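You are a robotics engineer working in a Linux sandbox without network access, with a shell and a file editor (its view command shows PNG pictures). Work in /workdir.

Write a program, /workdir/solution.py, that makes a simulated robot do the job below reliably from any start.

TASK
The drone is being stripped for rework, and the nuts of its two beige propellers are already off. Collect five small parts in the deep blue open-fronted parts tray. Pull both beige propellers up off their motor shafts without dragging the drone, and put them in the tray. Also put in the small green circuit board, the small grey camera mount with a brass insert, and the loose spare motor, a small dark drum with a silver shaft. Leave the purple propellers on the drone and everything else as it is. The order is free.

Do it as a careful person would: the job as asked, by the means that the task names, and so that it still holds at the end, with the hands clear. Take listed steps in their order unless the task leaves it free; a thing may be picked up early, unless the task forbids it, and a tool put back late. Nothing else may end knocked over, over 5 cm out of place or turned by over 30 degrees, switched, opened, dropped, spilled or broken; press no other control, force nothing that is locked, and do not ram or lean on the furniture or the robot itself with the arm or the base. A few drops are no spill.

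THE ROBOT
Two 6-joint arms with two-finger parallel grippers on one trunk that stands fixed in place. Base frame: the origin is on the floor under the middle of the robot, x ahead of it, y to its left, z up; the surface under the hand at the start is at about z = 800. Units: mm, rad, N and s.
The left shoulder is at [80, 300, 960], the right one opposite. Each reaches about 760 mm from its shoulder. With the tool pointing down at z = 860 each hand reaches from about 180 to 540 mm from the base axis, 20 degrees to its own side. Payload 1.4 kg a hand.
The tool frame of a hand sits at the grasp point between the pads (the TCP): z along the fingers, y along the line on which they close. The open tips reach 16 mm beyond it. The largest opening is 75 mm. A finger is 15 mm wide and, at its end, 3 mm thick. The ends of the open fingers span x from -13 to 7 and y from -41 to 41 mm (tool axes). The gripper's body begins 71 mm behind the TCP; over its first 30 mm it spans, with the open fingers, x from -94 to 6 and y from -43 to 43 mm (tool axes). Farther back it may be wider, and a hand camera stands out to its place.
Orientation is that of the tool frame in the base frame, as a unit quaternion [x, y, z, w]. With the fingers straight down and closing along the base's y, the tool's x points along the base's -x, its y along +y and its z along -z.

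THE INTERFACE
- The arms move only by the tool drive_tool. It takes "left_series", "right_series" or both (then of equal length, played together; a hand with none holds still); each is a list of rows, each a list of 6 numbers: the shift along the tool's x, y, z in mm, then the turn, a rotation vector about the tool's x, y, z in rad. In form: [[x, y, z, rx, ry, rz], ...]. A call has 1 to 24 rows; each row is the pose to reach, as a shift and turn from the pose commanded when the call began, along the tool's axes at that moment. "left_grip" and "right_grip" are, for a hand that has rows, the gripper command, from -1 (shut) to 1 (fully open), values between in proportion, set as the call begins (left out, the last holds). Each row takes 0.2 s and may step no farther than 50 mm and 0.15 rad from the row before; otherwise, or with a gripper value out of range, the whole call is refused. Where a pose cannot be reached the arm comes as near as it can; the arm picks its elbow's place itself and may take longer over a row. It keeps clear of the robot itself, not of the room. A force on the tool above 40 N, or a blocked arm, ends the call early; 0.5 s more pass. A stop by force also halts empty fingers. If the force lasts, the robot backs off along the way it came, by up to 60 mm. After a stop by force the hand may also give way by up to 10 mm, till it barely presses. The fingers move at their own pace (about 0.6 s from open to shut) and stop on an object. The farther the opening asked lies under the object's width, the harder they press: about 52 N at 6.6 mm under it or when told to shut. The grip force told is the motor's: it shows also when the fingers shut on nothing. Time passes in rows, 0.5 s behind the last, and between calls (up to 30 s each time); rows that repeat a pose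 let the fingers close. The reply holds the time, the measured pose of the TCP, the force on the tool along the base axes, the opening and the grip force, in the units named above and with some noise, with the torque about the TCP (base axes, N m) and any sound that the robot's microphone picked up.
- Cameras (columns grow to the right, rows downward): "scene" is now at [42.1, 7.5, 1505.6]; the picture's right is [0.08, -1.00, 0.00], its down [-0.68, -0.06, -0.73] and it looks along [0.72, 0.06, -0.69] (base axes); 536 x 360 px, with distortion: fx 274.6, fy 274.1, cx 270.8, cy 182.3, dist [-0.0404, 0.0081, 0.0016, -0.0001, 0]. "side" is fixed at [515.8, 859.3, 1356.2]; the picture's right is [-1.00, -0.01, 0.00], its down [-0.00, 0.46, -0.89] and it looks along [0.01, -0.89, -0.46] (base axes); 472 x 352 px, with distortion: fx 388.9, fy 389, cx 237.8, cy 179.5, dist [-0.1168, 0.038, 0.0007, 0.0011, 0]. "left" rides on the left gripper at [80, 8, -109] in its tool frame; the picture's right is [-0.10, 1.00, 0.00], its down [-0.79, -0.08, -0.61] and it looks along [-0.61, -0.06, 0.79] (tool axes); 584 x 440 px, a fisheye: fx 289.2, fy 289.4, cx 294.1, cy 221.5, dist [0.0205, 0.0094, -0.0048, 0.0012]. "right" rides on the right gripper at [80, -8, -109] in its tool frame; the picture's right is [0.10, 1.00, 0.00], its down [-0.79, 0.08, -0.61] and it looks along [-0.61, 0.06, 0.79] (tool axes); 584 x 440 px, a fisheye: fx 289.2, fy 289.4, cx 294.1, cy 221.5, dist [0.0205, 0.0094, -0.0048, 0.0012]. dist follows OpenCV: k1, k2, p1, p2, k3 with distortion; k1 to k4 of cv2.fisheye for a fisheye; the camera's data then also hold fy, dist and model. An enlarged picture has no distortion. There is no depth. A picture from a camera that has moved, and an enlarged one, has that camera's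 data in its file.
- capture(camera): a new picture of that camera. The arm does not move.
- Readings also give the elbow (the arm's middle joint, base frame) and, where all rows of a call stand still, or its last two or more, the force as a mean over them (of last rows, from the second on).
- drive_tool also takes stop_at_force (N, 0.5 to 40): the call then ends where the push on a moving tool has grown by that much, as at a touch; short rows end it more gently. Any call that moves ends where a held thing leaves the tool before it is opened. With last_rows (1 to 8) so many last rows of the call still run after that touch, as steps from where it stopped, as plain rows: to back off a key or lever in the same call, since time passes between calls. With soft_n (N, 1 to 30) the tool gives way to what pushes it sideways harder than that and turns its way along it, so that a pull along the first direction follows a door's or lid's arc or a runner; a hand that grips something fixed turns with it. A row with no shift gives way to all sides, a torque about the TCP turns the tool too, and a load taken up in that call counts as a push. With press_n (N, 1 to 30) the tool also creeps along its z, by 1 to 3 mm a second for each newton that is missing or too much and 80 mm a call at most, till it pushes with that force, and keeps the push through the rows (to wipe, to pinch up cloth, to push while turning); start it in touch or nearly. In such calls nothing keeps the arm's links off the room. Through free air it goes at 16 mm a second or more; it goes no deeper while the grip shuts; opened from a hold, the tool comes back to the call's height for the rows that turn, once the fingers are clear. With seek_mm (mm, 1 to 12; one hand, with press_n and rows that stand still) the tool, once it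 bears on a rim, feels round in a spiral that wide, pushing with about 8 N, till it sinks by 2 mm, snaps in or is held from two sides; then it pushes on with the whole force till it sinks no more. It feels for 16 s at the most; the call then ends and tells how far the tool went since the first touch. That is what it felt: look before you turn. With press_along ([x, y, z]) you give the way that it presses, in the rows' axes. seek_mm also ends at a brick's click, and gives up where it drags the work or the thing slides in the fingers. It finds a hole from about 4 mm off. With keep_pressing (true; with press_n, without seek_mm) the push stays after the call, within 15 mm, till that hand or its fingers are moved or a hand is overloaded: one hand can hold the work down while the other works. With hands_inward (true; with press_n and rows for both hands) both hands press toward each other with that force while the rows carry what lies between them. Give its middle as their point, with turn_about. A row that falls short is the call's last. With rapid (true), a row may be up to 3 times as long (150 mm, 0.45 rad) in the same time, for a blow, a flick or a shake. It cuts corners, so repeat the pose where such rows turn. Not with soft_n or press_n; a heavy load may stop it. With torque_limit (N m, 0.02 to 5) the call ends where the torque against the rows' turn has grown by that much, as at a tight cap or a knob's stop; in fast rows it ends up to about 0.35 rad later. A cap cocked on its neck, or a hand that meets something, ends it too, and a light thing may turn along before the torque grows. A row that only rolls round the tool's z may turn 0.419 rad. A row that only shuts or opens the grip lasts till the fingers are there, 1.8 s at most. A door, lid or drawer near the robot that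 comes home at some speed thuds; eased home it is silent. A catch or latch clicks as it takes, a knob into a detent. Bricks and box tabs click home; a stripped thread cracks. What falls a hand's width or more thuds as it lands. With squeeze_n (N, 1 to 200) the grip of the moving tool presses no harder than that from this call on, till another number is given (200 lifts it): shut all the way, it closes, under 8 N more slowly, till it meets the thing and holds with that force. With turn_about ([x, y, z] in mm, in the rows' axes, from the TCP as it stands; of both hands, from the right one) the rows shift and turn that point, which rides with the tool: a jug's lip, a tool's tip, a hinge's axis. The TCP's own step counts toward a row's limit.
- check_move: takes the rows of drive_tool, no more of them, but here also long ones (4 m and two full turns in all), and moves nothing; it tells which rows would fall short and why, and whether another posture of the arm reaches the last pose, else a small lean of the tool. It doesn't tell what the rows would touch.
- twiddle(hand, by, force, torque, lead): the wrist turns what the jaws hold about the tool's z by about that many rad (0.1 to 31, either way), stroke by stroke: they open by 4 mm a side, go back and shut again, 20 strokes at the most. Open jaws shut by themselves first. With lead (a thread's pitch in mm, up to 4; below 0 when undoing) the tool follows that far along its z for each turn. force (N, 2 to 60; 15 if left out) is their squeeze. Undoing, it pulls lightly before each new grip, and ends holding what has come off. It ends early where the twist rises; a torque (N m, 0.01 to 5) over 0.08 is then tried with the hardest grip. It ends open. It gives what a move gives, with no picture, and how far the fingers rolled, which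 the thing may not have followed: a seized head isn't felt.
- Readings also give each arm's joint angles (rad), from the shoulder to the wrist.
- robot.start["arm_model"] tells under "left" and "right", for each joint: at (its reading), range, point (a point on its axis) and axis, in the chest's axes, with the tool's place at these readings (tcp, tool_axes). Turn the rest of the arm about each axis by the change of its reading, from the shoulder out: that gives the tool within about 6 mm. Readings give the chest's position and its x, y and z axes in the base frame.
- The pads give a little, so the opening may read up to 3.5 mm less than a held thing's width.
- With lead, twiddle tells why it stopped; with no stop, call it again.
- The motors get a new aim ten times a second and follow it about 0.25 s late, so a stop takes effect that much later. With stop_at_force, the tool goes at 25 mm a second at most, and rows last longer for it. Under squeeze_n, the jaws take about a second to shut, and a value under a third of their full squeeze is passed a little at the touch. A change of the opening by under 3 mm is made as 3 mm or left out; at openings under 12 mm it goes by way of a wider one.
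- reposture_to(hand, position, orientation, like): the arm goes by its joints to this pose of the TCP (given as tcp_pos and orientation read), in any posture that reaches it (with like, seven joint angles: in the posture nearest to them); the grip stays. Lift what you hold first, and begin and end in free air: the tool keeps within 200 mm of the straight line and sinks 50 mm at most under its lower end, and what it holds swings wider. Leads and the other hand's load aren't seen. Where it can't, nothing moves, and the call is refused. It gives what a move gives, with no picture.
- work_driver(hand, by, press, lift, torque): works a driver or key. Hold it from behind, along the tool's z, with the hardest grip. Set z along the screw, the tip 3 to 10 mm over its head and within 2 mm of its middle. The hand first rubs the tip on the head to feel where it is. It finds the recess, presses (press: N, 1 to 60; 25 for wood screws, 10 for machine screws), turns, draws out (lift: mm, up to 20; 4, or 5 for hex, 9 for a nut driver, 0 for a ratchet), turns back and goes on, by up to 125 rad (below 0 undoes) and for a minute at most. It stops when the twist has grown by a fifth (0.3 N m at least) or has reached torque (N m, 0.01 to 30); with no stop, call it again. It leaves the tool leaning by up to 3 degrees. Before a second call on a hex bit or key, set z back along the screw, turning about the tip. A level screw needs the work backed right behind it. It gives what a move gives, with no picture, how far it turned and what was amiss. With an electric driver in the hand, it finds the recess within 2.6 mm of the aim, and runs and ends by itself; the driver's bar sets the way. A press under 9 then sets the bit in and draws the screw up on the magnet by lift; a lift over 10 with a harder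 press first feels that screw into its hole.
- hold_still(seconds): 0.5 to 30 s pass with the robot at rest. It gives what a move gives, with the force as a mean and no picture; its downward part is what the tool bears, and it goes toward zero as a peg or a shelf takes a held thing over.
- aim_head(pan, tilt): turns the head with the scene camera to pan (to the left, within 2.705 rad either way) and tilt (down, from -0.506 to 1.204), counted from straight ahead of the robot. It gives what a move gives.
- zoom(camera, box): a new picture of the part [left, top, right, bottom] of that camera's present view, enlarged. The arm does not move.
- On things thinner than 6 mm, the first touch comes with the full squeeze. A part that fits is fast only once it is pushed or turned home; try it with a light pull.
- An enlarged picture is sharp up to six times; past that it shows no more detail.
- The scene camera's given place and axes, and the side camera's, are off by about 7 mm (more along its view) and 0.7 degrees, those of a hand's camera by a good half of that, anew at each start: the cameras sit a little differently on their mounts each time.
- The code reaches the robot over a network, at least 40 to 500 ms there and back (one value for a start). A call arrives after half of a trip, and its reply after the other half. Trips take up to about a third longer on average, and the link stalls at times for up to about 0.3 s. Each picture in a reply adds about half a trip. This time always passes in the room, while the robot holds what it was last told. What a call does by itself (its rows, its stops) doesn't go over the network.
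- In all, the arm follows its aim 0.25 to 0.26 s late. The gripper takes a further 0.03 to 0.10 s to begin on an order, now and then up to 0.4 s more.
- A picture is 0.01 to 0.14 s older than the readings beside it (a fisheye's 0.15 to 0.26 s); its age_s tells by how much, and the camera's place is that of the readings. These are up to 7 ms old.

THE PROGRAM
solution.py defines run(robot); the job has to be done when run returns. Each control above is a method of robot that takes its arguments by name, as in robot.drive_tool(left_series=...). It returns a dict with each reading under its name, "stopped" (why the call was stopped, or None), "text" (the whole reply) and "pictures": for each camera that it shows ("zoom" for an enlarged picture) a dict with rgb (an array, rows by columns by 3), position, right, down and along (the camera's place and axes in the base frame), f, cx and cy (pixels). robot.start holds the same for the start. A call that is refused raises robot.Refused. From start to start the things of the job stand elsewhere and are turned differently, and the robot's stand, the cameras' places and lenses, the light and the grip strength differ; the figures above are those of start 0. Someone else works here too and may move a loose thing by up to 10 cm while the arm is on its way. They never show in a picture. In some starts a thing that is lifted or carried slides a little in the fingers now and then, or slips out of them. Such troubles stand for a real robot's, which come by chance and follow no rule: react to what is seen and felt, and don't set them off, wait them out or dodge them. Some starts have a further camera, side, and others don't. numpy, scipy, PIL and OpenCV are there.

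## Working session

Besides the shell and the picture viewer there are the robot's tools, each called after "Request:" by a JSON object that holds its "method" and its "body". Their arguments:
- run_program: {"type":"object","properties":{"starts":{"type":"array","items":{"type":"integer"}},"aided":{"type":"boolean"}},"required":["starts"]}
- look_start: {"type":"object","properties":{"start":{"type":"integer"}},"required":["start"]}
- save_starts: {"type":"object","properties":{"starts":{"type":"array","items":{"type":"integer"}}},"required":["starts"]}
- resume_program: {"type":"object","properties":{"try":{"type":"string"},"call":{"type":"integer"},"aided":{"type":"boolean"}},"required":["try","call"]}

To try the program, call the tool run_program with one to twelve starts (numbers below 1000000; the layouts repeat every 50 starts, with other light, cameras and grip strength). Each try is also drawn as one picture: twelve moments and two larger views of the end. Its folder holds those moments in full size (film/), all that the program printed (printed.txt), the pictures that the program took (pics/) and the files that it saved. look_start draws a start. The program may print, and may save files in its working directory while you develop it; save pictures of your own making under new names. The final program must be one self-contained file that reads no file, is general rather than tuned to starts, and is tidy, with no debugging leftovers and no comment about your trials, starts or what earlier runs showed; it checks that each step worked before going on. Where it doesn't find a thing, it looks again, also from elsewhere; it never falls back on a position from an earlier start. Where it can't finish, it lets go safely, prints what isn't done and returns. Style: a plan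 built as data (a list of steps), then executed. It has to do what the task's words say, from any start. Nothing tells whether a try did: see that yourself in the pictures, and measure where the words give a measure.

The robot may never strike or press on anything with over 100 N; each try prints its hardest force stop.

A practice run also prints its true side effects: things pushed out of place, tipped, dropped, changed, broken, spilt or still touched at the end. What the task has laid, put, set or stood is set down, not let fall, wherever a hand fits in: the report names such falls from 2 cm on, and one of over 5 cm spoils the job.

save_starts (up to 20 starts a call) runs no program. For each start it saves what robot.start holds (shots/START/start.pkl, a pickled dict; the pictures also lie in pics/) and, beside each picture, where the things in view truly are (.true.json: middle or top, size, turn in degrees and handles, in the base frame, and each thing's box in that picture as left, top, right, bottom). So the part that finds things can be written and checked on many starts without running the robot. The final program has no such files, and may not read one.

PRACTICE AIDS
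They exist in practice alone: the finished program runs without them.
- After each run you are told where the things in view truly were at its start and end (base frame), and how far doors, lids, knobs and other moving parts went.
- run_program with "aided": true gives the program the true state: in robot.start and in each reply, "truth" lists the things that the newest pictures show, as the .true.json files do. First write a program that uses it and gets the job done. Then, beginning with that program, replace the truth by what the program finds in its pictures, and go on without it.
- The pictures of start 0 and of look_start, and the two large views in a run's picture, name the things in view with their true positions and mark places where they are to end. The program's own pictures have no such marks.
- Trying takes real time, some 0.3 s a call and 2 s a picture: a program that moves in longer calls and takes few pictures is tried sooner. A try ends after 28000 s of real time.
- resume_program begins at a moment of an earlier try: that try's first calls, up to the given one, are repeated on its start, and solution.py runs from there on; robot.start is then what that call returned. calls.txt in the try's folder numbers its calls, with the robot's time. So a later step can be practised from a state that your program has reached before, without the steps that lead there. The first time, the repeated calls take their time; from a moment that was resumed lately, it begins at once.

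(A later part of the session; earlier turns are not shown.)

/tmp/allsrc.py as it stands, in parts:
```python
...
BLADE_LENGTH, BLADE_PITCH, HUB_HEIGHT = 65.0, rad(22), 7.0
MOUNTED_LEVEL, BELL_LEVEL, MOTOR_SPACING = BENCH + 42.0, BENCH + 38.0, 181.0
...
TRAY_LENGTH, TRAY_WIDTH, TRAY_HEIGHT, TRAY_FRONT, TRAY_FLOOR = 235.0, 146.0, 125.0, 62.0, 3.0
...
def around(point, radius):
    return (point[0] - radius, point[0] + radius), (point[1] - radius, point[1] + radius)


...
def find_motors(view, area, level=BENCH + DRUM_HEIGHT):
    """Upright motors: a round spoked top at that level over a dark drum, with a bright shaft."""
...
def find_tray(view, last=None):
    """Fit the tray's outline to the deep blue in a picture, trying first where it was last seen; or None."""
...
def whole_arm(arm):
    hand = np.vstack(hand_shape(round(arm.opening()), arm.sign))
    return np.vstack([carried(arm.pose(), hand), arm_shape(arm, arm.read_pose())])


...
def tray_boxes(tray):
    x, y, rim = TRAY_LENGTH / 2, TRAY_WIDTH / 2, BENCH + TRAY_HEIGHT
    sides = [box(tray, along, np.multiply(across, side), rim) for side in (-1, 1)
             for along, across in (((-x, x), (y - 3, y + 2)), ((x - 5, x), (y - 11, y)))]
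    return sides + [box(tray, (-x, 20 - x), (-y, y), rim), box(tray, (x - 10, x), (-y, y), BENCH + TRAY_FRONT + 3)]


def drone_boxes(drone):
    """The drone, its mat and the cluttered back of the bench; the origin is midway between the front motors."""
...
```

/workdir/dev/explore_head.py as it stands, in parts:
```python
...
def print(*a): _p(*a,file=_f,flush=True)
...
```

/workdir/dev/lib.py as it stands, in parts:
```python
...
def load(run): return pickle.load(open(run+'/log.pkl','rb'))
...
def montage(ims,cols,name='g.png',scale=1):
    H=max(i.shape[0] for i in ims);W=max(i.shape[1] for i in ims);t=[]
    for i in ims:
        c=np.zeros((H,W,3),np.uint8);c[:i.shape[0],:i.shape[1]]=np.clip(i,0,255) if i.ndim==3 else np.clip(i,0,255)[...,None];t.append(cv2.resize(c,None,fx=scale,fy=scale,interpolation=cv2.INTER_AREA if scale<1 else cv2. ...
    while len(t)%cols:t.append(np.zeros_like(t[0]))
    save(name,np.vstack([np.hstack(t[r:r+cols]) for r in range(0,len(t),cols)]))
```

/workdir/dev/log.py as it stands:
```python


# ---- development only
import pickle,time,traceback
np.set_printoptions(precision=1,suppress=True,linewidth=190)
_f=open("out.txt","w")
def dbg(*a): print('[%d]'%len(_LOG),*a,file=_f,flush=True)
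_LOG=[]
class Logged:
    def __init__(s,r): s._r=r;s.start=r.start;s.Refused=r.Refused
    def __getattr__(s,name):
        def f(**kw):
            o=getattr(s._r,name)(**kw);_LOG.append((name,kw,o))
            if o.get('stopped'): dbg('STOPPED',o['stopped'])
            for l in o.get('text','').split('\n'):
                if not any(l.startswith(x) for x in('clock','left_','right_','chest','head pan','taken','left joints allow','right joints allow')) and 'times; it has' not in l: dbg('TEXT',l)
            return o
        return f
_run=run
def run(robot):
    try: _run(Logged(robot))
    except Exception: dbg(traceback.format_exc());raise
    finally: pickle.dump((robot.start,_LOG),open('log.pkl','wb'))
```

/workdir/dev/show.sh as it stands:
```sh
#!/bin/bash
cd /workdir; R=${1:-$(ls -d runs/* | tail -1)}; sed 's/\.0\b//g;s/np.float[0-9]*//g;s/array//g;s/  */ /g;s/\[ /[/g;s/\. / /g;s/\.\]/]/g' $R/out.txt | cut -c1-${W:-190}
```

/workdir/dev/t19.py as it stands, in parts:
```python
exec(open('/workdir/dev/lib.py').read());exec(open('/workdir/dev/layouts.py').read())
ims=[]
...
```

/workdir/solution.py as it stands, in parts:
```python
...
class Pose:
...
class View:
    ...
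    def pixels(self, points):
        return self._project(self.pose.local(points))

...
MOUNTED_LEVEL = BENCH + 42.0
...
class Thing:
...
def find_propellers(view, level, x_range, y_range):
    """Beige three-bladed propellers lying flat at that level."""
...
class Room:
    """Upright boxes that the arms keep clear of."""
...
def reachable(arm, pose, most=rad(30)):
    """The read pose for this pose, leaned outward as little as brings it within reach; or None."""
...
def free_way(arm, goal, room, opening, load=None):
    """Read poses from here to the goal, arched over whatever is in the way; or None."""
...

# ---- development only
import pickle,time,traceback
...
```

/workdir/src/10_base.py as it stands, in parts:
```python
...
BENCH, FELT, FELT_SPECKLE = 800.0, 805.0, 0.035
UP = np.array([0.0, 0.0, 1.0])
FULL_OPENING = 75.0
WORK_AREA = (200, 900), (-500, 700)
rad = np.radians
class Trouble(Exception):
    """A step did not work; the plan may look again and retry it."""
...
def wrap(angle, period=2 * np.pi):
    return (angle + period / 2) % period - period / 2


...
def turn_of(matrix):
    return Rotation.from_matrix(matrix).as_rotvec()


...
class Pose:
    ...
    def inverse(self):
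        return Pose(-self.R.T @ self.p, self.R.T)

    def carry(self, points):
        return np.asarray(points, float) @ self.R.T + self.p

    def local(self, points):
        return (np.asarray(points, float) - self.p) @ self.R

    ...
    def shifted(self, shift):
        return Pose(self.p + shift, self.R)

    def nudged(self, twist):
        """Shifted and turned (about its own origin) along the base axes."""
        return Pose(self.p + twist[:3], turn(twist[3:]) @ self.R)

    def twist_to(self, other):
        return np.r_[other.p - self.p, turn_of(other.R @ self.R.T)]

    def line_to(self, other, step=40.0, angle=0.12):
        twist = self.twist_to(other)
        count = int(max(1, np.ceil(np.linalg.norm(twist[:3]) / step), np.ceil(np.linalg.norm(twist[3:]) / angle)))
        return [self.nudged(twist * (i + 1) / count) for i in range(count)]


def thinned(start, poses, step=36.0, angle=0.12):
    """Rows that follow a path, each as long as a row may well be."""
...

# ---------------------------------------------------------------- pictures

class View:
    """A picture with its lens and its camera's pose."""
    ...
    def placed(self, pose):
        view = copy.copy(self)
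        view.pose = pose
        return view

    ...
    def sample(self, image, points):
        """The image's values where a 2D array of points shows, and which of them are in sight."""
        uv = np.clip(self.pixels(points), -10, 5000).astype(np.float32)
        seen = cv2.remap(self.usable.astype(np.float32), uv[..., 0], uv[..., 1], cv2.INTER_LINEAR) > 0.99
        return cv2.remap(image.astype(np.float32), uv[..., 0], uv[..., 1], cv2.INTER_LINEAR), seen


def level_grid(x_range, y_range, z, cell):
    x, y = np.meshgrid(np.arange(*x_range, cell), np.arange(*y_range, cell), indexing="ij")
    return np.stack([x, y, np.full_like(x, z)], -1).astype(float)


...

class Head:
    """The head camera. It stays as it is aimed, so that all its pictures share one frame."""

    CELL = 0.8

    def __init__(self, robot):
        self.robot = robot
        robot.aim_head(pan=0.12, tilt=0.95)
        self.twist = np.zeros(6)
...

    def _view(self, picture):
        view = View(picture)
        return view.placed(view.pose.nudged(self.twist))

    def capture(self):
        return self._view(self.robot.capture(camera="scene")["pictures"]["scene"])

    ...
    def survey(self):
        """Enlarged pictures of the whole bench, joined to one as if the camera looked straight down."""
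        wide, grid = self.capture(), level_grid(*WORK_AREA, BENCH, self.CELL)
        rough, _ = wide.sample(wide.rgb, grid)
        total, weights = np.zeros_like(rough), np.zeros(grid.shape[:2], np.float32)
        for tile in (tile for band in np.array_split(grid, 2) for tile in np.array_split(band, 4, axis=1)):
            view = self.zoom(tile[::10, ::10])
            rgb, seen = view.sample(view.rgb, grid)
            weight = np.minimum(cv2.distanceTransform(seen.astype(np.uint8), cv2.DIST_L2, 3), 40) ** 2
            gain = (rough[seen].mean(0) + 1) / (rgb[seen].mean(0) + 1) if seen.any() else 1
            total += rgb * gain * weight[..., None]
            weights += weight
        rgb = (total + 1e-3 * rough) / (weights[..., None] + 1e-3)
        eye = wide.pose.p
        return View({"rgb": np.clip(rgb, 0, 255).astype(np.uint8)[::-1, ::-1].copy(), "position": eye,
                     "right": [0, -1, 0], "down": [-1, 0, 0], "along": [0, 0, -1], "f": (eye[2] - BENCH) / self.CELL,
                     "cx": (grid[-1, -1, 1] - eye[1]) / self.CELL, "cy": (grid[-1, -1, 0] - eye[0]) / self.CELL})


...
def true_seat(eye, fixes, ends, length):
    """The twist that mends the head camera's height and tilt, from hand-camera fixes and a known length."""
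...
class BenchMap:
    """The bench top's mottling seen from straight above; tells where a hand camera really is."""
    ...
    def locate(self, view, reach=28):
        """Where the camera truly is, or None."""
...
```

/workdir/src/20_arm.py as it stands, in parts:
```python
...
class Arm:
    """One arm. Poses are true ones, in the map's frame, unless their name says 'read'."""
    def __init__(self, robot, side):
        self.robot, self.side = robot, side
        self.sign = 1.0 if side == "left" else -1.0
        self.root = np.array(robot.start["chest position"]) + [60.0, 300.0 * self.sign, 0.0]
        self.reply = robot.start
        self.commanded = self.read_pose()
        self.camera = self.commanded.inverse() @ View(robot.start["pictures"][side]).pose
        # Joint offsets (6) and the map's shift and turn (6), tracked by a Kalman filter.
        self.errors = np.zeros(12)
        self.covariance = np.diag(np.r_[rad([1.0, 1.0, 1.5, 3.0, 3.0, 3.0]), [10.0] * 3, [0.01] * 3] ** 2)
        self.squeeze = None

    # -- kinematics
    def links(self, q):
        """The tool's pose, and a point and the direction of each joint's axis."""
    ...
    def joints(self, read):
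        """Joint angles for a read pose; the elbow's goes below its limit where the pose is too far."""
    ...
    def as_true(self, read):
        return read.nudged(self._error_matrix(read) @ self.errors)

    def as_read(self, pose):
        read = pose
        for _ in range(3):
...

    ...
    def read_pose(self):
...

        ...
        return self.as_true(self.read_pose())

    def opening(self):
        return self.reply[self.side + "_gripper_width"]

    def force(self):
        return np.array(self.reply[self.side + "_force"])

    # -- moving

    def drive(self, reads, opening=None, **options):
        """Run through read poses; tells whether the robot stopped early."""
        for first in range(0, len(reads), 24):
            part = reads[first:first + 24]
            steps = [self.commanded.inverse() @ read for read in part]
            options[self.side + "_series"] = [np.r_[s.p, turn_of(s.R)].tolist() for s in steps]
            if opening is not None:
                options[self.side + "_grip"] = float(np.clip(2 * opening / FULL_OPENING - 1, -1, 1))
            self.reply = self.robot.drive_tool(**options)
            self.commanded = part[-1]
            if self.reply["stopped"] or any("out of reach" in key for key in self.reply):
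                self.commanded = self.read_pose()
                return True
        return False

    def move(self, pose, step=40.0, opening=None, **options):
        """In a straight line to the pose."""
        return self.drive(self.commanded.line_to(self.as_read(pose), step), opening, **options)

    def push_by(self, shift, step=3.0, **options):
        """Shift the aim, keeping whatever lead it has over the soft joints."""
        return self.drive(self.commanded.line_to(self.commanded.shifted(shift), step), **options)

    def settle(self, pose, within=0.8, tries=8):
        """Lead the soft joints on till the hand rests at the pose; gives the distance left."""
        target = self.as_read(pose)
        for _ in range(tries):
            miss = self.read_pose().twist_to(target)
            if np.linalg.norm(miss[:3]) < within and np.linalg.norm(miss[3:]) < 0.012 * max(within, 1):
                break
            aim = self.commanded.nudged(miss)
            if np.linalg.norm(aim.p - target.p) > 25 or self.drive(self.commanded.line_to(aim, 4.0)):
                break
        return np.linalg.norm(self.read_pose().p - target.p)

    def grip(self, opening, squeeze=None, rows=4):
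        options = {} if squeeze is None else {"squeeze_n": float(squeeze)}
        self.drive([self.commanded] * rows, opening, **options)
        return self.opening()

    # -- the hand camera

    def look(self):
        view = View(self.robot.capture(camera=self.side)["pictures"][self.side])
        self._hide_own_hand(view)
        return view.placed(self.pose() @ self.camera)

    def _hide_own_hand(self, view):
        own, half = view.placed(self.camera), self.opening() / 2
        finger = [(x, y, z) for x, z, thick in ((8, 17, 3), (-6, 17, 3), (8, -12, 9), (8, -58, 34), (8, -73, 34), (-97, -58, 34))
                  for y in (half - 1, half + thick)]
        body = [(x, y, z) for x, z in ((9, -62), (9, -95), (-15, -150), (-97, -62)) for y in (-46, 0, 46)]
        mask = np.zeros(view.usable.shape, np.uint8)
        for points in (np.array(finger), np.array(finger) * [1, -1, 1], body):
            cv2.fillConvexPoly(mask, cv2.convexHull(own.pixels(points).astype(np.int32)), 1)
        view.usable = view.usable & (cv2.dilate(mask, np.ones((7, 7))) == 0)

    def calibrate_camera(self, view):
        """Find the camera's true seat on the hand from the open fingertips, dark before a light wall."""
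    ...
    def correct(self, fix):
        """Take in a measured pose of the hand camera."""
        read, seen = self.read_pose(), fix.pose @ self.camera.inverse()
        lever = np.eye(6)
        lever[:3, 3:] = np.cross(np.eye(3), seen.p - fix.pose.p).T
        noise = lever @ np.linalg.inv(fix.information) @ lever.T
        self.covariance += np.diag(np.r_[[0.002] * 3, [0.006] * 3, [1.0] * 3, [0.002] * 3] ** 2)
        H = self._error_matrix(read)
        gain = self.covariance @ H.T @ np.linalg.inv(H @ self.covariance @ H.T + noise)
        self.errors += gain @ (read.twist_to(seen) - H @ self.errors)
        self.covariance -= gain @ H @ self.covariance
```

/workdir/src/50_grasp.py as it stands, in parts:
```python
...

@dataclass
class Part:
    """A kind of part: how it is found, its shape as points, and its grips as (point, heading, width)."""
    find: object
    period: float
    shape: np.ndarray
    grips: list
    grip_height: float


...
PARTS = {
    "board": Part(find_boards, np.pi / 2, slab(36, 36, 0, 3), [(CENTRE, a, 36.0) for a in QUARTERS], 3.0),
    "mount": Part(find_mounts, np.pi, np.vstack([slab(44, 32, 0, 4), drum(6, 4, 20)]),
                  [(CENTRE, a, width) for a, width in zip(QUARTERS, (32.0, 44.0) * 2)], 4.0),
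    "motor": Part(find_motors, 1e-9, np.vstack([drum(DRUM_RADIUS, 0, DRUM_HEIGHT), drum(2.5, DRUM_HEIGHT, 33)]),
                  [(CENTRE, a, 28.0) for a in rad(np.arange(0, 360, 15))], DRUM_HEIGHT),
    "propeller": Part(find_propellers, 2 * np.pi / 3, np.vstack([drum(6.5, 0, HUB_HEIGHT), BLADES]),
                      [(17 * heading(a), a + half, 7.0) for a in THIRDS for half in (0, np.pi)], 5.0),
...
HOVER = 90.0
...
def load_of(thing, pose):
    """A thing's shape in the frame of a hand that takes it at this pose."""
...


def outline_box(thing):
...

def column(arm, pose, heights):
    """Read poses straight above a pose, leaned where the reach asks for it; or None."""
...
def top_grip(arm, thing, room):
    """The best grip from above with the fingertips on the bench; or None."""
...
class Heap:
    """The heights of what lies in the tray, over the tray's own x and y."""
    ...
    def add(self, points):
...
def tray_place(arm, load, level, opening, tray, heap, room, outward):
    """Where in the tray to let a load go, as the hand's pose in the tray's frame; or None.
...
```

View /workdir/view/g.png

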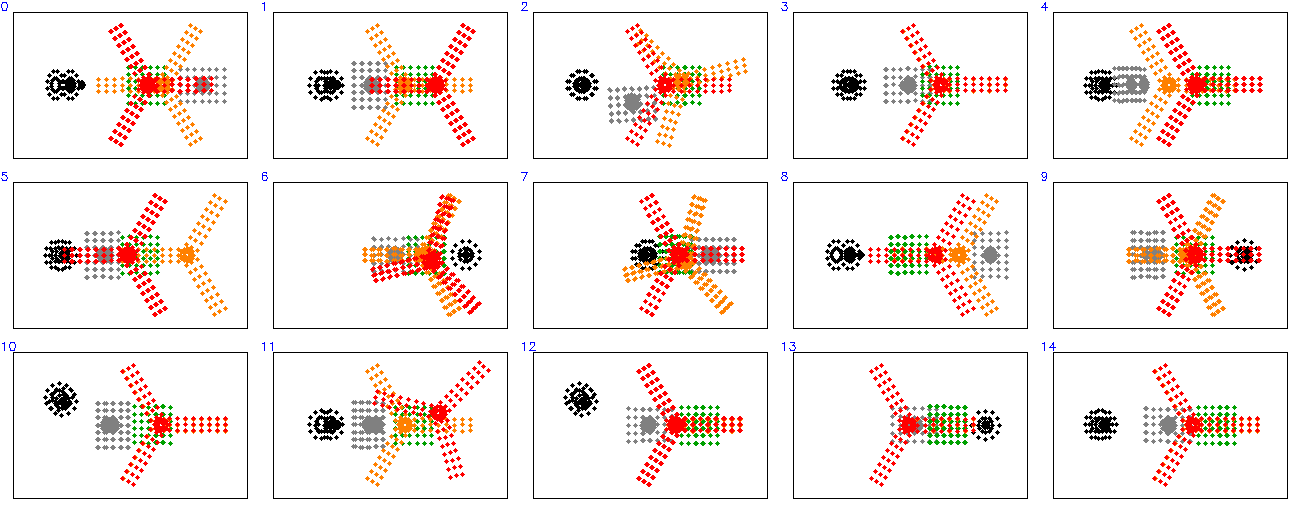

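```bash
cd /workdir && python3 - <<'E'
p='/workdir/src/20_arm.py';s=open(p).read()
a=s.index("    # -- moving");b=s.index("    # -- the hand camera")
s=s[:a]+'''    # -- moving

    def drive(self, reads, opening=None, **options):
        """Run through read poses; raises Trouble where the robot refuses or stops early."""
        if opening is not None:
            options[self.side + "_grip"] = float(np.clip(2 * opening / FULL_OPENING - 1, -1, 1))
        for first in range(0, len(reads), 24):
            part = reads[first:first + 24]
            steps = [self.commanded.inverse() @ read for read in part]
            options[self.side + "_series"] = [np.r_[s.p, turn_of(s.R)].tolist() for s in steps]
            try:
                self.reply = self.partner.reply = self.robot.drive_tool(**options)
            except self.robot.Refused as refusal:
                raise Trouble(f"a move was refused: {refusal}") from None
            self.commanded = part[-1]
            if self.reply["stopped"]:
                self.commanded = self.read_pose()
                raise Trouble(self.reply["stopped"])

    def push_by(self, shift, step=4.0):
        """Shift the aim, keeping whatever lead it has over the soft joints."""
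        self.drive(self.commanded.line_to(self.commanded.shifted(shift), step))

    def glide(self, reads, step=14.0):
        """Pass through read poses, leading the soft joints on by what they lag at each."""
        for read in reads:
            aim = self.commanded.nudged(self.read_pose().twist_to(read))
            if np.linalg.norm(aim.p - read.p) > 30:
                raise Trouble(f"something holds the {self.side} hand back")
            self.drive(self.commanded.line_to(aim, step, 0.08))

    def settle(self, pose, within=1.5, tries=5):
        """Bring the hand to rest at the pose."""
        target = self.as_read(pose)
        for _ in range(tries):
            miss = self.read_pose().twist_to(target)
            if np.linalg.norm(miss[:3]) < within and np.linalg.norm(miss[3:]) < 0.015:
                break
            self.glide([target], 6.0)

    def grip(self, opening, squeeze=200.0, rows=5):
        self.drive([self.commanded] * rows, opening, squeeze_n=float(squeeze))
        return self.opening()

'''+s[b:]
s=s.replace("        self.squeeze = None\n","        self.partner = None\n")
s=s.replace('''    def force(self):
        return np.array(self.reply[self.side + "_force"])

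''','')
open(p,'w').write(s)

p='/workdir/src/10_base.py';s=open(p).read()
a=s.index("        rgb = (total + 1e-3 * rough)");b=s.index("@dataclass\nclass Fix")
s=s[:a]+'''        return top_view((total + 1e-3 * rough) / (weights[..., None] + 1e-3), grid, wide.pose.p)


'''+s[b:]
s=s.replace('''class Head:''','''def top_view(rgb, grid, eye, seen=None):
    """Colours over a level grid, as the picture of a camera at eye that looks straight down."""
    cell, corner = grid[1, 0, 0] - grid[0, 0, 0], grid[-1, -1]
    view = View({"rgb": np.clip(rgb, 0, 255).astype(np.uint8)[::-1, ::-1].copy(), "position": eye,
                 "right": [0, -1, 0], "down": [-1, 0, 0], "along": [0, 0, -1], "f": (eye[2] - corner[2]) / cell,
                 "cx": (corner[1] - eye[1]) / cell, "cy": (corner[0] - eye[0]) / cell})
    if seen is not None:
        view.usable = seen[::-1, ::-1].copy()
    return view


class Head:''')
open(p,'w').write(s)
E
cat > src/60_job.py <<'E'


# ---------------------------------------------------------------- what is known, and getting about

PARKED = {"left": [0.7, -0.4, 1.55, 0.5, 0.5, 0.0], "right": [0.0, -0.4, 1.55, 0.5, -0.25, 0.0]}


@dataclass
class Held:
    """A thing in a hand: its shape and its own up in the hand's frame, and the opening it was taken with."""
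    kind: str
    load: np.ndarray
    level: np.ndarray
    width: float


class Job:
    def __init__(self, robot):
        self.robot = robot
        self.left, self.right = self.arms = Arm(robot, "left"), Arm(robot, "right")
        self.left.partner, self.right.partner = self.right, self.left
        self.head = self.map = self.tray = self.drone = None
        self.mounted, self.loose, self.held, self.heap = {}, [], {}, Heap()

    def room(self, arm, without=None):
        things = [thing for thing in self.loose + list(self.mounted.values()) if thing is not without]
        boxes = [outline_box(thing) for thing in things]
        boxes += (tray_boxes(self.tray) if self.tray else []) + (drone_boxes(self.drone) if self.drone else [])
        return Room(boxes, whole_arm(arm.partner)[::2] + [0, 0, 0, 8])

    def travel(self, arm, goal, opening=None):
        """Through free air to a read pose, ending at rest."""
        held = self.held.get(arm.side)
        way = goal and free_way(arm, goal, self.room(arm), max(arm.opening(), opening or 0), held and held.load)
        if not way:
            raise Trouble(f"no free way for the {arm.side} arm")
        arm.drive(way + way[-1:] * 2, opening)

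    def park(self, arm):
        goal = arm.links(PARKED[arm.side])[0]
        if np.linalg.norm(arm.commanded.p - goal.p) > 15:
            self.travel(arm, goal)

    def look(self, arm):
        """A hand camera's picture, which also tells where the hand truly is."""
        view = arm.look()
        fix = self.map.locate(view, 28 if arm.located else 45)
        if fix:
            p0 = arm.pose()  # dev
            arm.correct(fix)
            dbg("fix", arm.side, p0.twist_to(arm.pose()) * [1, 1, 1, 57, 57, 57], len(fix.rays))  # dev
        else:  # dev
            dbg("nofix", arm.side)  # dev
        return view.placed(arm.pose() @ arm.camera)

    def look_for(self, arm, thing, radius):
        """The thing as a hand's camera sees it now; or None."""
        part = PARTS[thing.kind]
        found = [t for t in part.find(self.look(arm), around(thing.p, radius + 45)) if t.score > part.least]
        seen = min(found, key=lambda t: np.linalg.norm(t.p - thing.p), default=None)
        dbg("seen", thing.kind, seen and (seen.p - thing.p, round(np.degrees(wrap(seen.yaw - thing.yaw, part.period))), round(float(seen.score), 2)))  # dev
        return seen and replace(seen, yaw=thing.yaw + wrap(seen.yaw - thing.yaw, part.period))

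    def look_at_tray(self, arm):
        """The tray as a hand's camera above it sees it now; or None."""
        view = self.look(arm)
        grid = level_grid(*around(self.tray.p, 260), BENCH + TRAY_HEIGHT / 2, 1.15)
        rgb, seen = view.sample(view.rgb, grid)
        return find_tray(top_view(rgb, grid, view.pose.p, seen), self.tray)

    def survey(self):
        """With both arms out of the way, find the tray, the drone's propellers and the loose parts."""
        for arm in self.arms:
            self.park(arm)
        view = self.head.survey()
        self.tray = find_tray(view, self.tray)
        if not self.tray:
            raise Trouble("the tray is not to be seen")
        found = [t for part in PARTS.values() for t in part.find(view, WORK_AREA) if t.score > part.least]
        self.loose = [t for t in found if not self.in_tray(t) and self.drone.pose.local(t.p)[0] < -40]
        dbg("survey", self.tray, *[(t.kind, t.p, round(float(t.score), 2)) for t in self.loose])  # dev

    def in_tray(self, thing):
        return (abs(self.tray.pose.local(thing.p)[:2]) < [TRAY_LENGTH / 2, TRAY_WIDTH / 2]).all()


def front_propellers(view):
    """The left and the right one of two beige propellers that stand a motor spacing apart."""
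    found = find_propellers(view, ((480, 880), (-420, 320)), MOUNTED_LEVEL)
    pairs = [(a, b) for a, b in itertools.permutations(found, 2) if abs(a.p[1] - b.p[1] - MOTOR_SPACING) < 20
             and abs(np.linalg.norm(a.p - b.p) - MOTOR_SPACING) < 14]
    if not pairs:
        raise Trouble("the drone's beige propellers are not to be seen")
    return min(pairs, key=lambda pair: pair[0].p[0] + pair[1].p[0])


def drone_at(left, right):
    x, y, _ = left - right
    return Thing("drone", (left + right) / 2, np.arctan2(y, x) - np.pi / 2)


def get_bearings(job):
    """Raise the arms, seat the cameras, map the bench and find the drone."""
    first_views = [arm.own_view(job.robot.start["pictures"][arm.side]) for arm in job.arms]
    for arm in job.arms:
        arm.drive(thinned(arm.commanded, [reachable(arm, arm.commanded.shifted(UP * h), rad(45)) for h in range(10, 111, 10)]))
        job.park(arm)
        ok = arm.calibrate_camera(arm.look())
        dbg("camera", ok, arm.camera.p)  # dev
    job.head = Head(job.robot)
    view = job.head.survey()
    fixes = [fix for fix in (BenchMap(view).locate(first, 40) for first in first_views) if fix]
    hubs = np.array([propeller.p + UP * HUB_HEIGHT / 2 for propeller in front_propellers(view)])
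    job.head.mend(true_seat(view.pose, fixes, hubs, MOTOR_SPACING))
    view = view.placed(view.pose.nudged(job.head.twist))
    job.map = BenchMap(view)
    job.mounted = dict(zip(("left", "right"), front_propellers(view)))
    job.drone = drone_at(job.mounted["left"].p, job.mounted["right"].p)
    dbg("seat", len(fixes), job.head.twist * [1, 1, 1, 57, 57, 57], job.mounted, job.drone)  # dev
    job.survey()
E
cat > src/70_skills.py <<'E'


# ---------------------------------------------------------------- handling parts

def check_held(job, arm):
    held = job.held[arm.side]
    if arm.opening() < held.width - max(2.0, 0.3 * held.width):
        del job.held[arm.side]
        raise Trouble(f"the {held.kind} slipped from the fingers")


def pick(job, arm, thing):
    """Take a loose thing off the bench from above."""
    for _ in range(4):
        grip = top_grip(arm, thing, job.room(arm, thing))
        if not grip:
            raise Trouble(f"the {arm.side} hand has no way to the {thing.kind}")
        hold = thing.pose.inverse() @ grip.pose
        dbg("grip", thing.kind, arm.side, "lean", round(np.degrees(np.arccos(-grip.pose.R[2, 2]))), grip.width, grip.opening, round(grip.score))  # dev
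        job.travel(arm, column(arm, grip.pose, [HOVER])[0], grip.opening)
        seen = job.look_for(arm, thing, 110)
        if not seen:
            raise Trouble(f"the {thing.kind} is not where it was")
        moved = np.linalg.norm(seen.p - thing.p) > 10 or abs(seen.yaw - thing.yaw) > rad(10)
        thing.p, thing.yaw = seen.p, seen.yaw
        if not moved:
            break
    arm.glide(column(arm, thing.pose @ hold, [65, 42]))
    seen = job.look_for(arm, thing, 10)
    if seen:
        thing.p, thing.yaw = seen.p, seen.yaw
    pose = thing.pose @ hold
    arm.glide(column(arm, pose, [26]))
    arm.settle(pose.shifted(12 * UP), 2.0, 3)
    arm.push_by(-20 * UP)
    dbg("down", pose.twist_to(arm.pose()) * [1, 1, 1, 57, 57, 57], T(arm, thing.kind))  # dev
    width = arm.grip(0, 30)
    dbg("shut", width, pose.twist_to(arm.pose()) * [1, 1, 1, 57, 57, 57], T(arm, thing.kind))  # dev
    if not 0.4 * grip.width < width < grip.width + 6:
        arm.grip(grip.opening)
        arm.glide(column(arm, pose, [20, 55, HOVER]))
        raise Trouble(f"the fingers missed the {thing.kind}")
    job.loose = [other for other in job.loose if other is not thing]
    job.held[arm.side] = Held(thing.kind, load_of(thing, pose), pose.R.T @ UP, width)
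    arm.glide(column(arm, pose, [20, 55, HOVER]))
    dbg("up", arm.opening(), T(arm, thing.kind))  # dev
    check_held(job, arm)


def put_in_tray(job, arm):
    held = job.held[arm.side]
    opening, heights = held.width + 14, np.array([TRAY_HEIGHT + 30, 120, 85, 50, 25, 10])
    tall = held.kind in ("motor", "mount")
    for _ in range(4):
        place = tray_place(arm, held.load, held.level, opening, job.tray, job.heap, job.room(arm),
                           lambda m: tall * 0.06 * np.hypot(m[:, 0] - 40, 1.5 * m[:, 1]))
        if not place:
            raise Trouble("no room for the hand in the tray")
        job.travel(arm, column(arm, job.tray.pose @ place, heights[:1])[0])
        check_held(job, arm)
        tray = job.look_at_tray(arm)
        dbg("tray", tray and (tray.p - job.tray.p, np.degrees(tray.yaw - job.tray.yaw).round(1), round(tray.score, 3)), place.p)  # dev
        break
    pose = job.tray.pose @ place
    arm.settle(arm.as_true(column(arm, pose, heights[:1])[0]), 3.0, 3)
    for read in column(arm, pose, heights[1:]):
        arm.glide([read])
        dbg("  in", read.twist_to(arm.read_pose())[:3])  # dev
    arm.glide(column(arm, pose, [0]), 4.0)
    dbg("placed", pose.twist_to(arm.pose()) * [1, 1, 1, 57, 57, 57], arm.opening(), T(arm, held.kind))  # dev
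    check_held(job, arm)
    arm.grip(opening)
    del job.held[arm.side]
    job.heap.add(place.carry(held.load[:, :3]))
    arm.glide(column(arm, pose, heights[::-1][1:]))
    dbg("out", T(arm, held.kind))  # dev


def collect(job, kind):
    things = [thing for thing in job.loose if thing.kind == kind]
    if not things:
        raise Trouble(f"the {kind} is not to be seen")
    thing = max(things, key=lambda t: t.score)
    pick(job, job.left, thing)
    put_in_tray(job, job.left)
E
cat > dev/r1.py <<'E'


def run(robot):
    job = Job(robot)
    get_bearings(job)
    for kind in ("motor", "mount", "board"):
        try:
            collect(job, kind)
        except Trouble as trouble:
            dbg("TROUBLE", trouble)
            job.held.clear()
            job.survey()
    job.park(job.left)
E
python3 - <<'E'
p='/workdir/src/20_arm.py';s=open(p).read()
s=s.replace('''    def look(self):
        view = View(self.robot.capture(camera=self.side)["pictures"][self.side])
        self._hide_own_hand(view)
        return view.placed(self.pose() @ self.camera)

    def _hide_own_hand(self, view):
''','''    def look(self):
        return self.own_view(self.robot.capture(camera=self.side)["pictures"][self.side])

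    def own_view(self, picture):
        """A picture of this hand's camera, placed where the hand is, with the hand itself masked."""
        view = View(picture)
''').replace('''np.ones((7, 7))) == 0)
''','''np.ones((7, 7))) == 0)
        return view.placed(self.pose() @ self.camera)
''').replace("        self.partner = None\n","        self.partner, self.located = None, False\n").replace('''        self.covariance -= gain @ H @ self.covariance
''','''        self.covariance -= gain @ H @ self.covariance
        self.located = True
''')
open(p,'w').write(s)
p='/workdir/src/10_base.py';s=open(p).read()
s=s.replace('''    def _view(self, picture):''','''    def mend(self, twist):
        self.twist = twist
        self.wide = self.capture()

    def _view(self, picture):''')
open(p,'w').write(s)
p='/workdir/src/50_grasp.py';s=open(p).read()
s=s.replace("    find: object\n","    find: object\n    least: float\n").replace("Part(find_boards, ","Part(find_boards, 0.0, ").replace("Part(find_mounts, ","Part(find_mounts, 0.7, ").replace("Part(find_motors, ","Part(find_motors, 1.3, ").replace("Part(find_propellers, ","Part(find_propellers, 0.0, ")
open(p,'w').write(s)
E
cat > dev/build.sh <<'E'
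#!/bin/bash
cd /workdir; cat src/[1-7]*.py "$@" dev/log.py > solution.py; python3 -c "import ast;ast.parse(open('solution.py').read())"
E
cat >> dev/log.py <<'E'
_N={'board':'circuit board','mount':'printed camera mount','motor':'spare motor','propeller':'propeller','drone':'racing drone'}
def T(arm,kind):
    ts=[t for t in arm.reply.get('truth',[]) if t['name']==_N[kind]]
    if not ts: return ''
    t=min(ts,key=lambda t:np.linalg.norm(np.array(t['centre'])-arm.pose().p))
    return 'T%s'%str([*map(int,t['centre']),int(t['yaw']),int(t['tilt'])])
E
dev/build.sh dev/r1.py; python3 -c "
import pickle;s=pickle.load(open('/workdir/shots/0/start.pkl','rb'));print([j['range'] for j in s['arm_model']['left']['joints']] if 'joints' in s['arm_model']['left'] else s['arm_model']['left'])" | cut -c1-600
```

```text
{'at': [-0.00419, 0.13753, 0.0, 2.06368, 0.93794, 1.56539, -0.00593], 'range': [[-2.58309, 3.01942], [-1.53589, 2.05949], [0.0, 0.0], [0.03491, 3.05433], [-1.53589, 1.53589], [0.03491, 3.10669], [-2.05949, 2.05949]], 'point': [[60.0, 300.0, -40.9], [80.0, 300.1, 0.0], [80.0, 300.1, 0.0], [116.2, 300.2, 261.5], [349.5, 301.2, 165.5], [389.1, 301.4, 91.6], [349.7, 301.0, 56.2]], 'axis': [[0.0, 0.0, -1.0], [-0.0041, 1.0, 0.0], [0.0, 0.0, 0.0], [-0.0041, 1.0, 0.0], [-0.0041, 1.0, 0.0], [1.0, 0.0041, 0.0024], [-0.0024, 0.0054, 1.0]], 'slides': [False, False, False, False, False, False, False], 'tcp
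```

Request:
{"method": "run_program", "body": {"starts": [0,2], "aided": true}}

```text
start 0: the program ran to its end; ended at 200 s after 111 calls; force stops 0; side effects: none; picture: runs/013_start0/film.png
truly, at the start (base frame, mm): propeller middle [716.0, 68.0, 842.0], turned -90.0 degrees; parts bin middle [478.0, 302.0, 862.0], turned 167.0 degrees; propeller middle [696.0, -124.0, 842.0], turned -90.0 degrees; spare motor middle [594.0, 6.0, 802.0], turned -168.0 degrees; circuit board middle [473.0, -12.0, 801.0], turned -137.0 degrees; printed camera mount middle [415.0, -11.0, 807.0], turned 52.0 degrees; brass insert middle [415.0, -11.0, 817.0], slid to 0.0 (shut 0.0, open 5.0); front left motor middle [698.0, -111.0, 831.0], turned to 0.0 degrees (shut 0.0, open 360.0); circuit board middle [650.0, 390.0, 806.0], turned -82.0 degrees; spare motor's bell middle [594.0, 6.0, 811.0], turned to -0.0 degrees (shut 0.0, open 360.0); battery pack middle [660.0, 550.0, 824.0], turned -90.0 degrees; solder reel middle [745.0, 270.0, 843.0], turned to -0.0 degrees (shut 0.0, open 360.0); solder dispenser middle [736.0, 270.0, 829.0], turned -90.0 degrees
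truly, at the end (base frame, mm): propeller middle [716.0, 68.0, 842.0], turned -90.0 degrees; parts bin middle [478.0, 302.0, 862.0], turned 167.0 degrees; propeller middle [696.0, -124.0, 842.0], turned -90.0 degrees; circuit board middle [490.0, 334.0, 805.0], turned 167.0 degrees; printed camera mount middle [480.0, 293.0, 811.0], turned -13.0 degrees
truly, parts that move: brass insert slides from 0 (shut) to 5 (open) mm: 0 at the start, 0 to 0 on the way, 0 at the end; front left motor turns from 0 (shut) to 360 (open) degrees: 0 at the start, 0 to 0 on the way, 0 at the end; spare motor's bell turns from 0 (shut) to 360 (open) degrees: -0 at the start, -0.1 to 0.2 on the way, -0.1 at the end; solder reel turns from 0 (shut) to 360 (open) degrees: -0 at the start, -0 to -0 on the way, -0 at the end; front right motor turns from 0 (shut) to 360 (open) degrees: 0 at the start, 0 to 0 on the way, 0 at the end; front battery strap turns from -12 (shut) to 35 (open) degrees: -0 at the start, -0 to -0 on the way, -0 at the end; rear battery strap turns from -12 (shut) to 35 (open) degrees: 0 at the start, 0 to 0 on the way, 0 at the end; rear right motor turns from 0 (shut) to 360 (open) degrees: 0 at the start, 0 to 0 on the way, 0 at the end

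start 2: the program ran to its end; ended at 154 s after 94 calls; force stops 0; side effects: none; picture: runs/013_start2/film.png
truly, at the start (base frame, mm): propeller middle [666.0, 68.0, 842.0], turned -90.0 degrees; parts bin middle [402.0, 288.0, 862.0], turned -180.0 degrees; propeller middle [646.0, -124.0, 842.0], turned -90.0 degrees; spare motor middle [427.0, 141.0, 802.0], turned -48.0 degrees; circuit board middle [497.0, 70.0, 801.0], turned 24.0 degrees; printed camera mount middle [367.0, 83.0, 807.0], turned 110.0 degrees; spare motor's bell middle [427.0, 141.0, 811.0], turned to -0.0 degrees (shut 0.0, open 360.0); brass insert middle [367.0, 83.0, 817.0], slid to 0.0 (shut 0.0, open 5.0); circuit board middle [600.0, 390.0, 806.0], turned -82.0 degrees; solder reel middle [695.0, 270.0, 843.0], turned to -0.0 degrees (shut 0.0, open 360.0); solder dispenser middle [686.0, 270.0, 829.0], turned -90.0 degrees; front left motor middle [648.0, -111.0, 831.0], turned to 0.0 degrees (shut 0.0, open 360.0); battery pack middle [610.0, 550.0, 824.0], turned -90.0 degrees; front right motor middle [653.0, 70.0, 831.0], turned to 0.0 degrees (shut 0.0, open 360.0); battery checker middle [750.0, 390.0, 817.0], turned -86.0 degrees; black wire of the red pack middle [613.0, 625.0, 817.0]
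truly, at the end (base frame, mm): propeller middle [666.0, 68.0, 842.0], turned -90.0 degrees; parts bin middle [402.0, 288.0, 862.0], turned -180.0 degrees; propeller middle [646.0, -124.0, 842.0], turned -90.0 degrees; circuit board middle [402.0, 294.0, 805.0], turned -89.0 degrees; printed camera mount middle [405.0, 229.0, 811.0], turned -90.0 degrees
truly, parts that move: spare motor's bell turns from 0 (shut) to 360 (open) degrees: -0 at the start, -0 to -0 on the way, -0 at the end; brass insert slides from 0 (shut) to 5 (open) mm: 0 at the start, 0 to 0 on the way, 0 at the end; solder reel turns from 0 (shut) to 360 (open) degrees: -0 at the start, -0 to -0 on the way, -0 at the end; front left motor turns from 0 (shut) to 360 (open) degrees: 0 at the start, 0 to 0 on the way, 0 at the end; front right motor turns from 0 (shut) to 360 (open) degrees: 0 at the start, 0 to 0 on the way, 0 at the end; rear left motor turns from 0 (shut) to 360 (open) degrees: 0 at the start, 0 to 0 on the way, 0 at the end; front battery strap turns from -12 (shut) to 35 (open) degrees: -0 at the start, -0 to -0 on the way, -0 at the end; rear battery strap turns from -12 (shut) to 35 (open) degrees: 0 at the start, 0 to 0 on the way, 0 at the end
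```

```bash
cd /workdir && dev/show.sh runs/013_start0; dev/show.sh runs/013_start2
```

```text
[3] camera True [84.2 6.3 -112.9]
[6] camera True [84.2 -10.3 -112.1]
[18] seat 2 [0 0 -2.2 -0.5 0.3 0 ] {'left': Thing(kind='propeller', p=([698.7, 63.4, 838.5]), yaw=(0.07373056967330724), score=(0.6413913)), 'right': Thing(kind='propeller', p=([694.9, -117.
[27] survey Thing(kind='tray', p=([476.9, 297 , 800 ]), yaw=(1.3453556299207095), score=(0.9779866710305214)) ('board', ([469.2, -18.4, 800 ]), 0.55) ('mount', ([412.7, -17.3, 800 ]), 1.88) 
[27] grip motor left lean 42 28 58 3
[29] fix left [-4.3 -5.4 -0.2 -0.4 -0.3 -0.4] 402
[29] seen motor (([-1 , -0.5, 0 ]), 0, 1.88)
[32] fix left [-1.1 -1.5 -0.5 -0.2 -0.2 -0.4] 255
[32] seen motor (([-1.5, 0 , 0 ]), 0, 1.73)
[35] down [1.4 -0.2 -0.3 0.1 -0.1 -0 ] T[594, 6, 802, -168, 0]
[36] shut 27 [4.1 -2.1 -0.3 -0.3 -0.9 0.1] T[596, 4, 802, -168, 0]
[39] up 26.7 T[592, 6, 893, -170, 3]
[41] fix left [-2.3 -1.2 -1.8 0.1 0.1 0.9] 215
[41] tray (([-4.6, -1.6, 0 ]), (-0.4), (0.903)) [-64 -16 25.9]
[43] in [2.2 0.9 10.1]
[44] in [1 0.2 -0.1]
[45] in [0.7 -0 -0.7]
[46] in [0.2 0.7 -0.1]
[47] in [0.5 -0.8 0.6]
[48] placed [-0.2 0.1 0.3 -0 0.1 -0.1] 26.7 T[484, 226, 816, -101, 64]
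[54] out T[484, 222, 806, -99, 0]
[54] grip mount left lean 7 44 74 18
[56] fix left [2.7 0.3 0.9 -0.1 -0.2 -0.1] 290
[56] seen mount (([-0.6, -1 , 0 ]), 0, 1.89)
[59] fix left [0.9 -0.1 -0.4 -0.1 0.1 -0.2] 251
[59] seen mount (([0.3, -0.1, 0 ]), -1, 1.85)
[62] down [0.6 -1.3 -1.5 -0.4 -0.4 0.1] T[415, -11, 807, 52, 0]
[63] shut 42.9 [-0.8 -3.6 -1.9 -0.8 -0.2 -0.2] T[413, -14, 807, 52, 0]
[66] up 42.9 T[415, -12, 908, 52, 1]
[68] fix left [-3.8 -4.9 0.7 0 1 -0.3] 50
[68] tray (([-3.5, -4.9, 0 ]), (180), (0.963)) [-16 0 23.5]
[70] in [-0.2 -1 3.3]
[71] in [0.3 0.2 0.6]
[72] in [3.4 0.2 3.7]
[73] in [-0.6 -0.2 -0.9]
[74] in [1.2 0.3 0.6]
[75] placed [0.4 0.6 -0.7 0.5 0.2 0.2] 42.9 T[480, 292, 815, -12, 16]
[81] out T[480, 293, 811, -13, 0]
[81] grip board left lean 21 36 66 16
[83] fix left [3.1 2.2 -0.4 -0.3 -0.3 0.5] 233
[83] seen board (([0.3, -0.2, 0 ]), -2, 0.62)
[86] fix left [0.6 0.5 -0.2 -0.1 -0.2 0 ] 197
[86] seen board (([-0.2, -0.1, 0 ]), 0, 0.64)
[91] down [1 -0.7 -1 -0.2 -0.2 -0.2] T[473, -12, 801, -137, 0]
[92] shut 34.8 [0 -2.8 -1.2 -0.9 -0.1 -0.3] T[471, -14, 802, -137, 0]
[95] up 34.8 T[472, -12, 894, -137, 1]
[97] fix left [-3.4 -4.9 9.3 0.4 1.3 0.5] 94
[97] tray None [24 0 23.3]
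[99] in [2.4 0.2 4.5]
[100] in [0.6 -0.4 0.3]
[101] in [0.5 0.5 -1.4]
[102] in [0.7 -0.6 1.3]
[103] in [0.1 0.3 -0.5]
[104] placed [0.5 0.3 5 0 -0.3 0.1] 34.8 T[490, 334, 807, 167, 4]
[110] out T[490, 334, 805, 167, 0]
[3] camera True [82.3 10.6 -113 ]
[6] camera True [81.3 -10.7 -112.7]
[18] seat 2 [0 0 -13.4 -0.7 -0.3 0 ] {'left': Thing(kind='propeller', p=([656 , 78.8, 838.5]), yaw=(0.08369615821409221), score=(0.64793015)), 'right': Thing(kind='propeller', p=([653.7, -10
[27] survey Thing(kind='tray', p=([404.9, 295.6, 800 ]), yaw=(1.5895696876512835), score=(0.9824952576309443)) ('board', ([500.2, 76.9, 800 ]), 0.52) ('mount', ([371.5, 88.6, 800 ]), 1.91)
[27] TROUBLE the motor is not to be seen
[36] survey Thing(kind='tray', p=([404.9, 295.6, 800 ]), yaw=(1.5895696876512835), score=(0.9824403543025255)) ('board', ([500.2, 76.9, 800 ]), 0.53) ('mount', ([371.5, 88.6, 800 ]), 1.91)
[36] grip mount left lean 14 32 62 17
[38] fix left [-0.4 -3.5 -4.6 -2.6 -2.6 2.4] 359
[38] seen mount (([-1.1, -1 , 0 ]), 0, 1.89)
[41] fix left [-0.7 -0.2 -0.2 -0.2 -0 -0.1] 251
[41] seen mount (([-0.1, -0.2, 0 ]), 1, 1.82)
[44] down [0.2 -0.8 -1.1 -0.3 -0.2 -0.2] T[367, 83, 807, 110, 0]
[45] shut 31.1 [-0.3 -1.1 -0.9 -0.4 -0.2 -0.1] T[366, 83, 807, 110, 0]
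[48] up 31.1 T[369, 82, 900, 110, 4]
[51] fix left [-5.1 1.6 1.9 0.2 -0.3 -0.3] 247
[51] tray None [-64 0 25]
[53] in [0.4 0.4 0.2]
[54] in [1.7 -0.3 0.5]
[55] in [0.8 0.2 -1.1]
[56] in [-0.1 0 2 ]
[57] in [-0.3 0.1 0.1]
[58] placed [1.3 -0.1 0 -0.1 -0.2 0.1] 31.1 T[404, 227, 817, -90, 14]
[64] out T[405, 229, 811, -90, 0]
[64] grip board left lean 14 36 66 16
[66] fix left [-0.7 2.6 -1.2 -0.2 0 0.1] 545
[66] seen board (([-0 , -0.1, 0 ]), 0, 0.61)
[69] fix left [-0.1 0.2 0.3 -0 -0.1 0 ] 403
[69] seen board (([0.1, 0.1, 0 ]), 0, 0.59)
[74] down [1.7 -1.5 -0.7 -0.4 -0.2 0.1] T[497, 70, 801, 24, 0]
[75] shut 35 [1.9 -1.5 -0.5 -0.5 -0.4 -0 ] T[498, 67, 802, 24, 0]
[78] up 35 T[499, 68, 894, 24, 3]
[80] fix left [0.6 -6.4 -0.2 0.2 0.4 0.1] 253
[80] tray (([-1.9, -4.7, 0 ]), (1), (0.891)) [0 0 20.9]
[82] in [-0.6 1.3 0.4]
[83] in [1.1 -0.3 6 ]
[84] in [-1.3 0.3 1 ]
[85] in [1.3 -0.4 -0.2]
[86] in [0 0.7 0 ]
[87] placed [-0.2 0.1 0.1 -0 -0.2 0.1] 35 T[402, 294, 808, -89, 2]
[93] out T[402, 294, 805, -89, 0]
```

View /workdir/runs/013_start0/film.png

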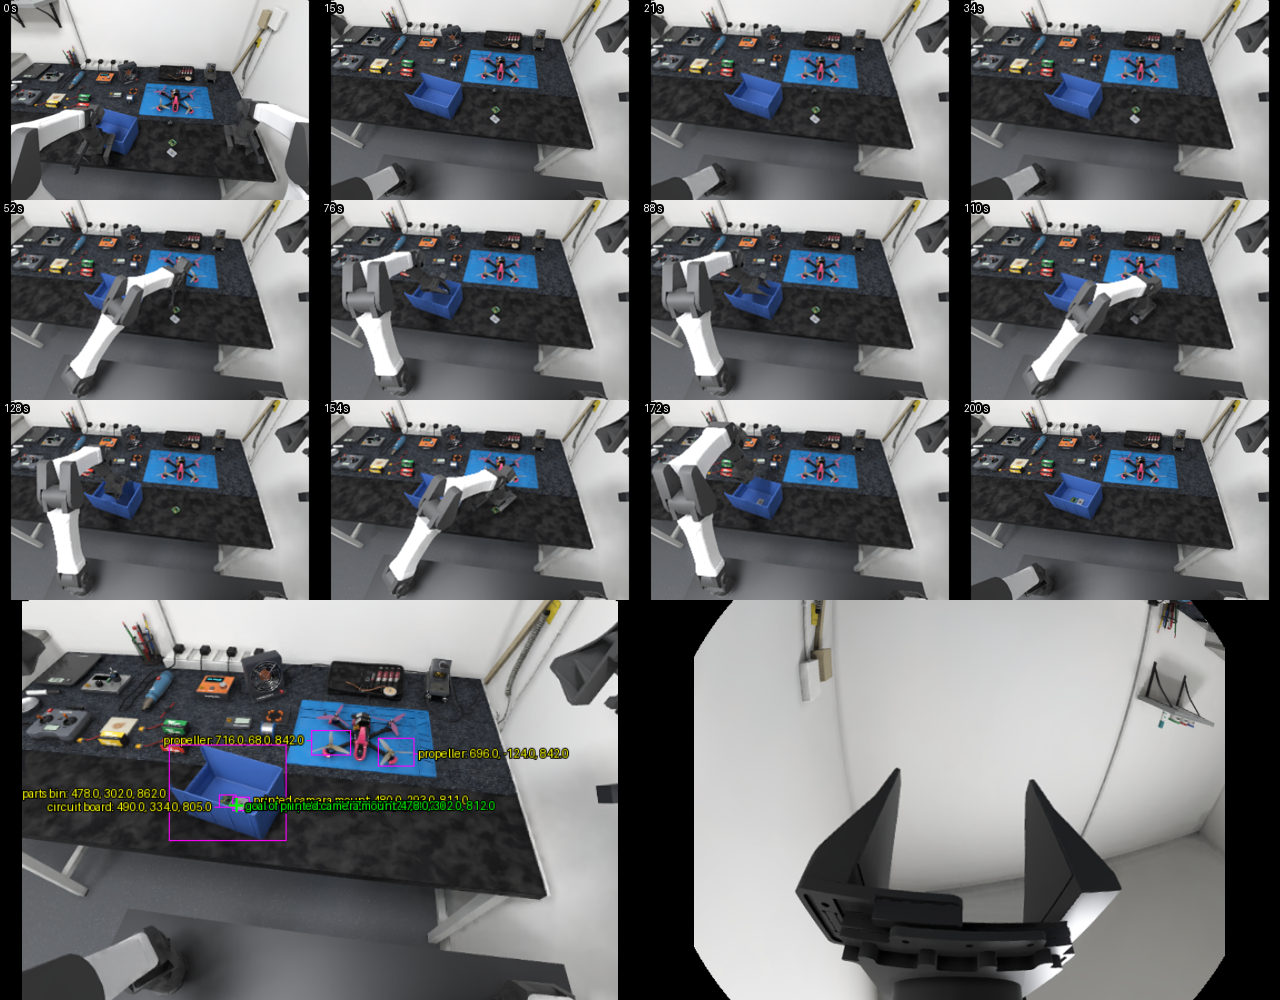

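```bash
cd /workdir && cat > dev/replay.py <<'E'
# replay(run): runs that try's own solution.py against its log; returns kept views
def replay(run):
    st,log=load(run);it=iter(log);kept=[]
    class R:
        start=st
        class Refused(Exception): pass
        def __getattr__(s,n):
            def f(**kw):
                name,_,o=next(it);assert name==n,(name,n);return o
            return f
    src=open(run+'/solution.py').read();src=src[:src.index('# ---- development only')]
    g={'dbg':lambda *a:None,'T':lambda *a:'','keep':lambda *a:None,'__name__':'__main__'};exec(compile(src,'sol','exec'),g)
    def wrapm(cls,name,tag):
        o=getattr(cls,name)
        def f(s,*a):
            v=o(s,*a);w=View.__new__(View);w.__dict__=dict(v.__dict__);w.pose=Pose(v.pose.p,v.pose.R);kept.append((tag,len(log)-it.__length_hint__(),w));return v
        setattr(cls,name,f)
    wrapm(g['Head'],'survey','survey');wrapm(g['Job'],'look','look')
    try: g['run'](R())
    except (StopIteration,AssertionError) as e: print('replay ended',e)
    return kept
E
cat > dev/t20.py <<'E'
exec(open('/workdir/dev/lib.py').read());exec(open('/workdir/dev/replay.py').read())
K={r:replay('runs/013_start%d'%r) for r in(0,2)}
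ims=[]
v=[k[2] for k in K[2] if k[0]=='survey'][1];u=v.pixels(np.array([431,147,810.])).astype(int)
ims.append(cv2.resize(v.rgb[u[1]-55:u[1]+55,u[0]-73:u[0]+73],None,fx=4,fy=4,interpolation=cv2.INTER_CUBIC));print(find_motors(v,around([431,147],60)))
for r,ns in((0,(41,68,97)),(2,(51,80))):
    for k in K[r]:
        if k[1] in ns: ims.append(k[2].rgb*(0.6+0.4*k[2].usable[...,None]))
montage(ims,3,scale=.8)
pickle.dump(K,open('/tmp/K.pkl','wb'))
E
python3 dev/t20.py
```

```text
[Thing(kind='motor', p=array([428., 146., 800.]), yaw=0.0, score=np.float32(1.2428683))]
```

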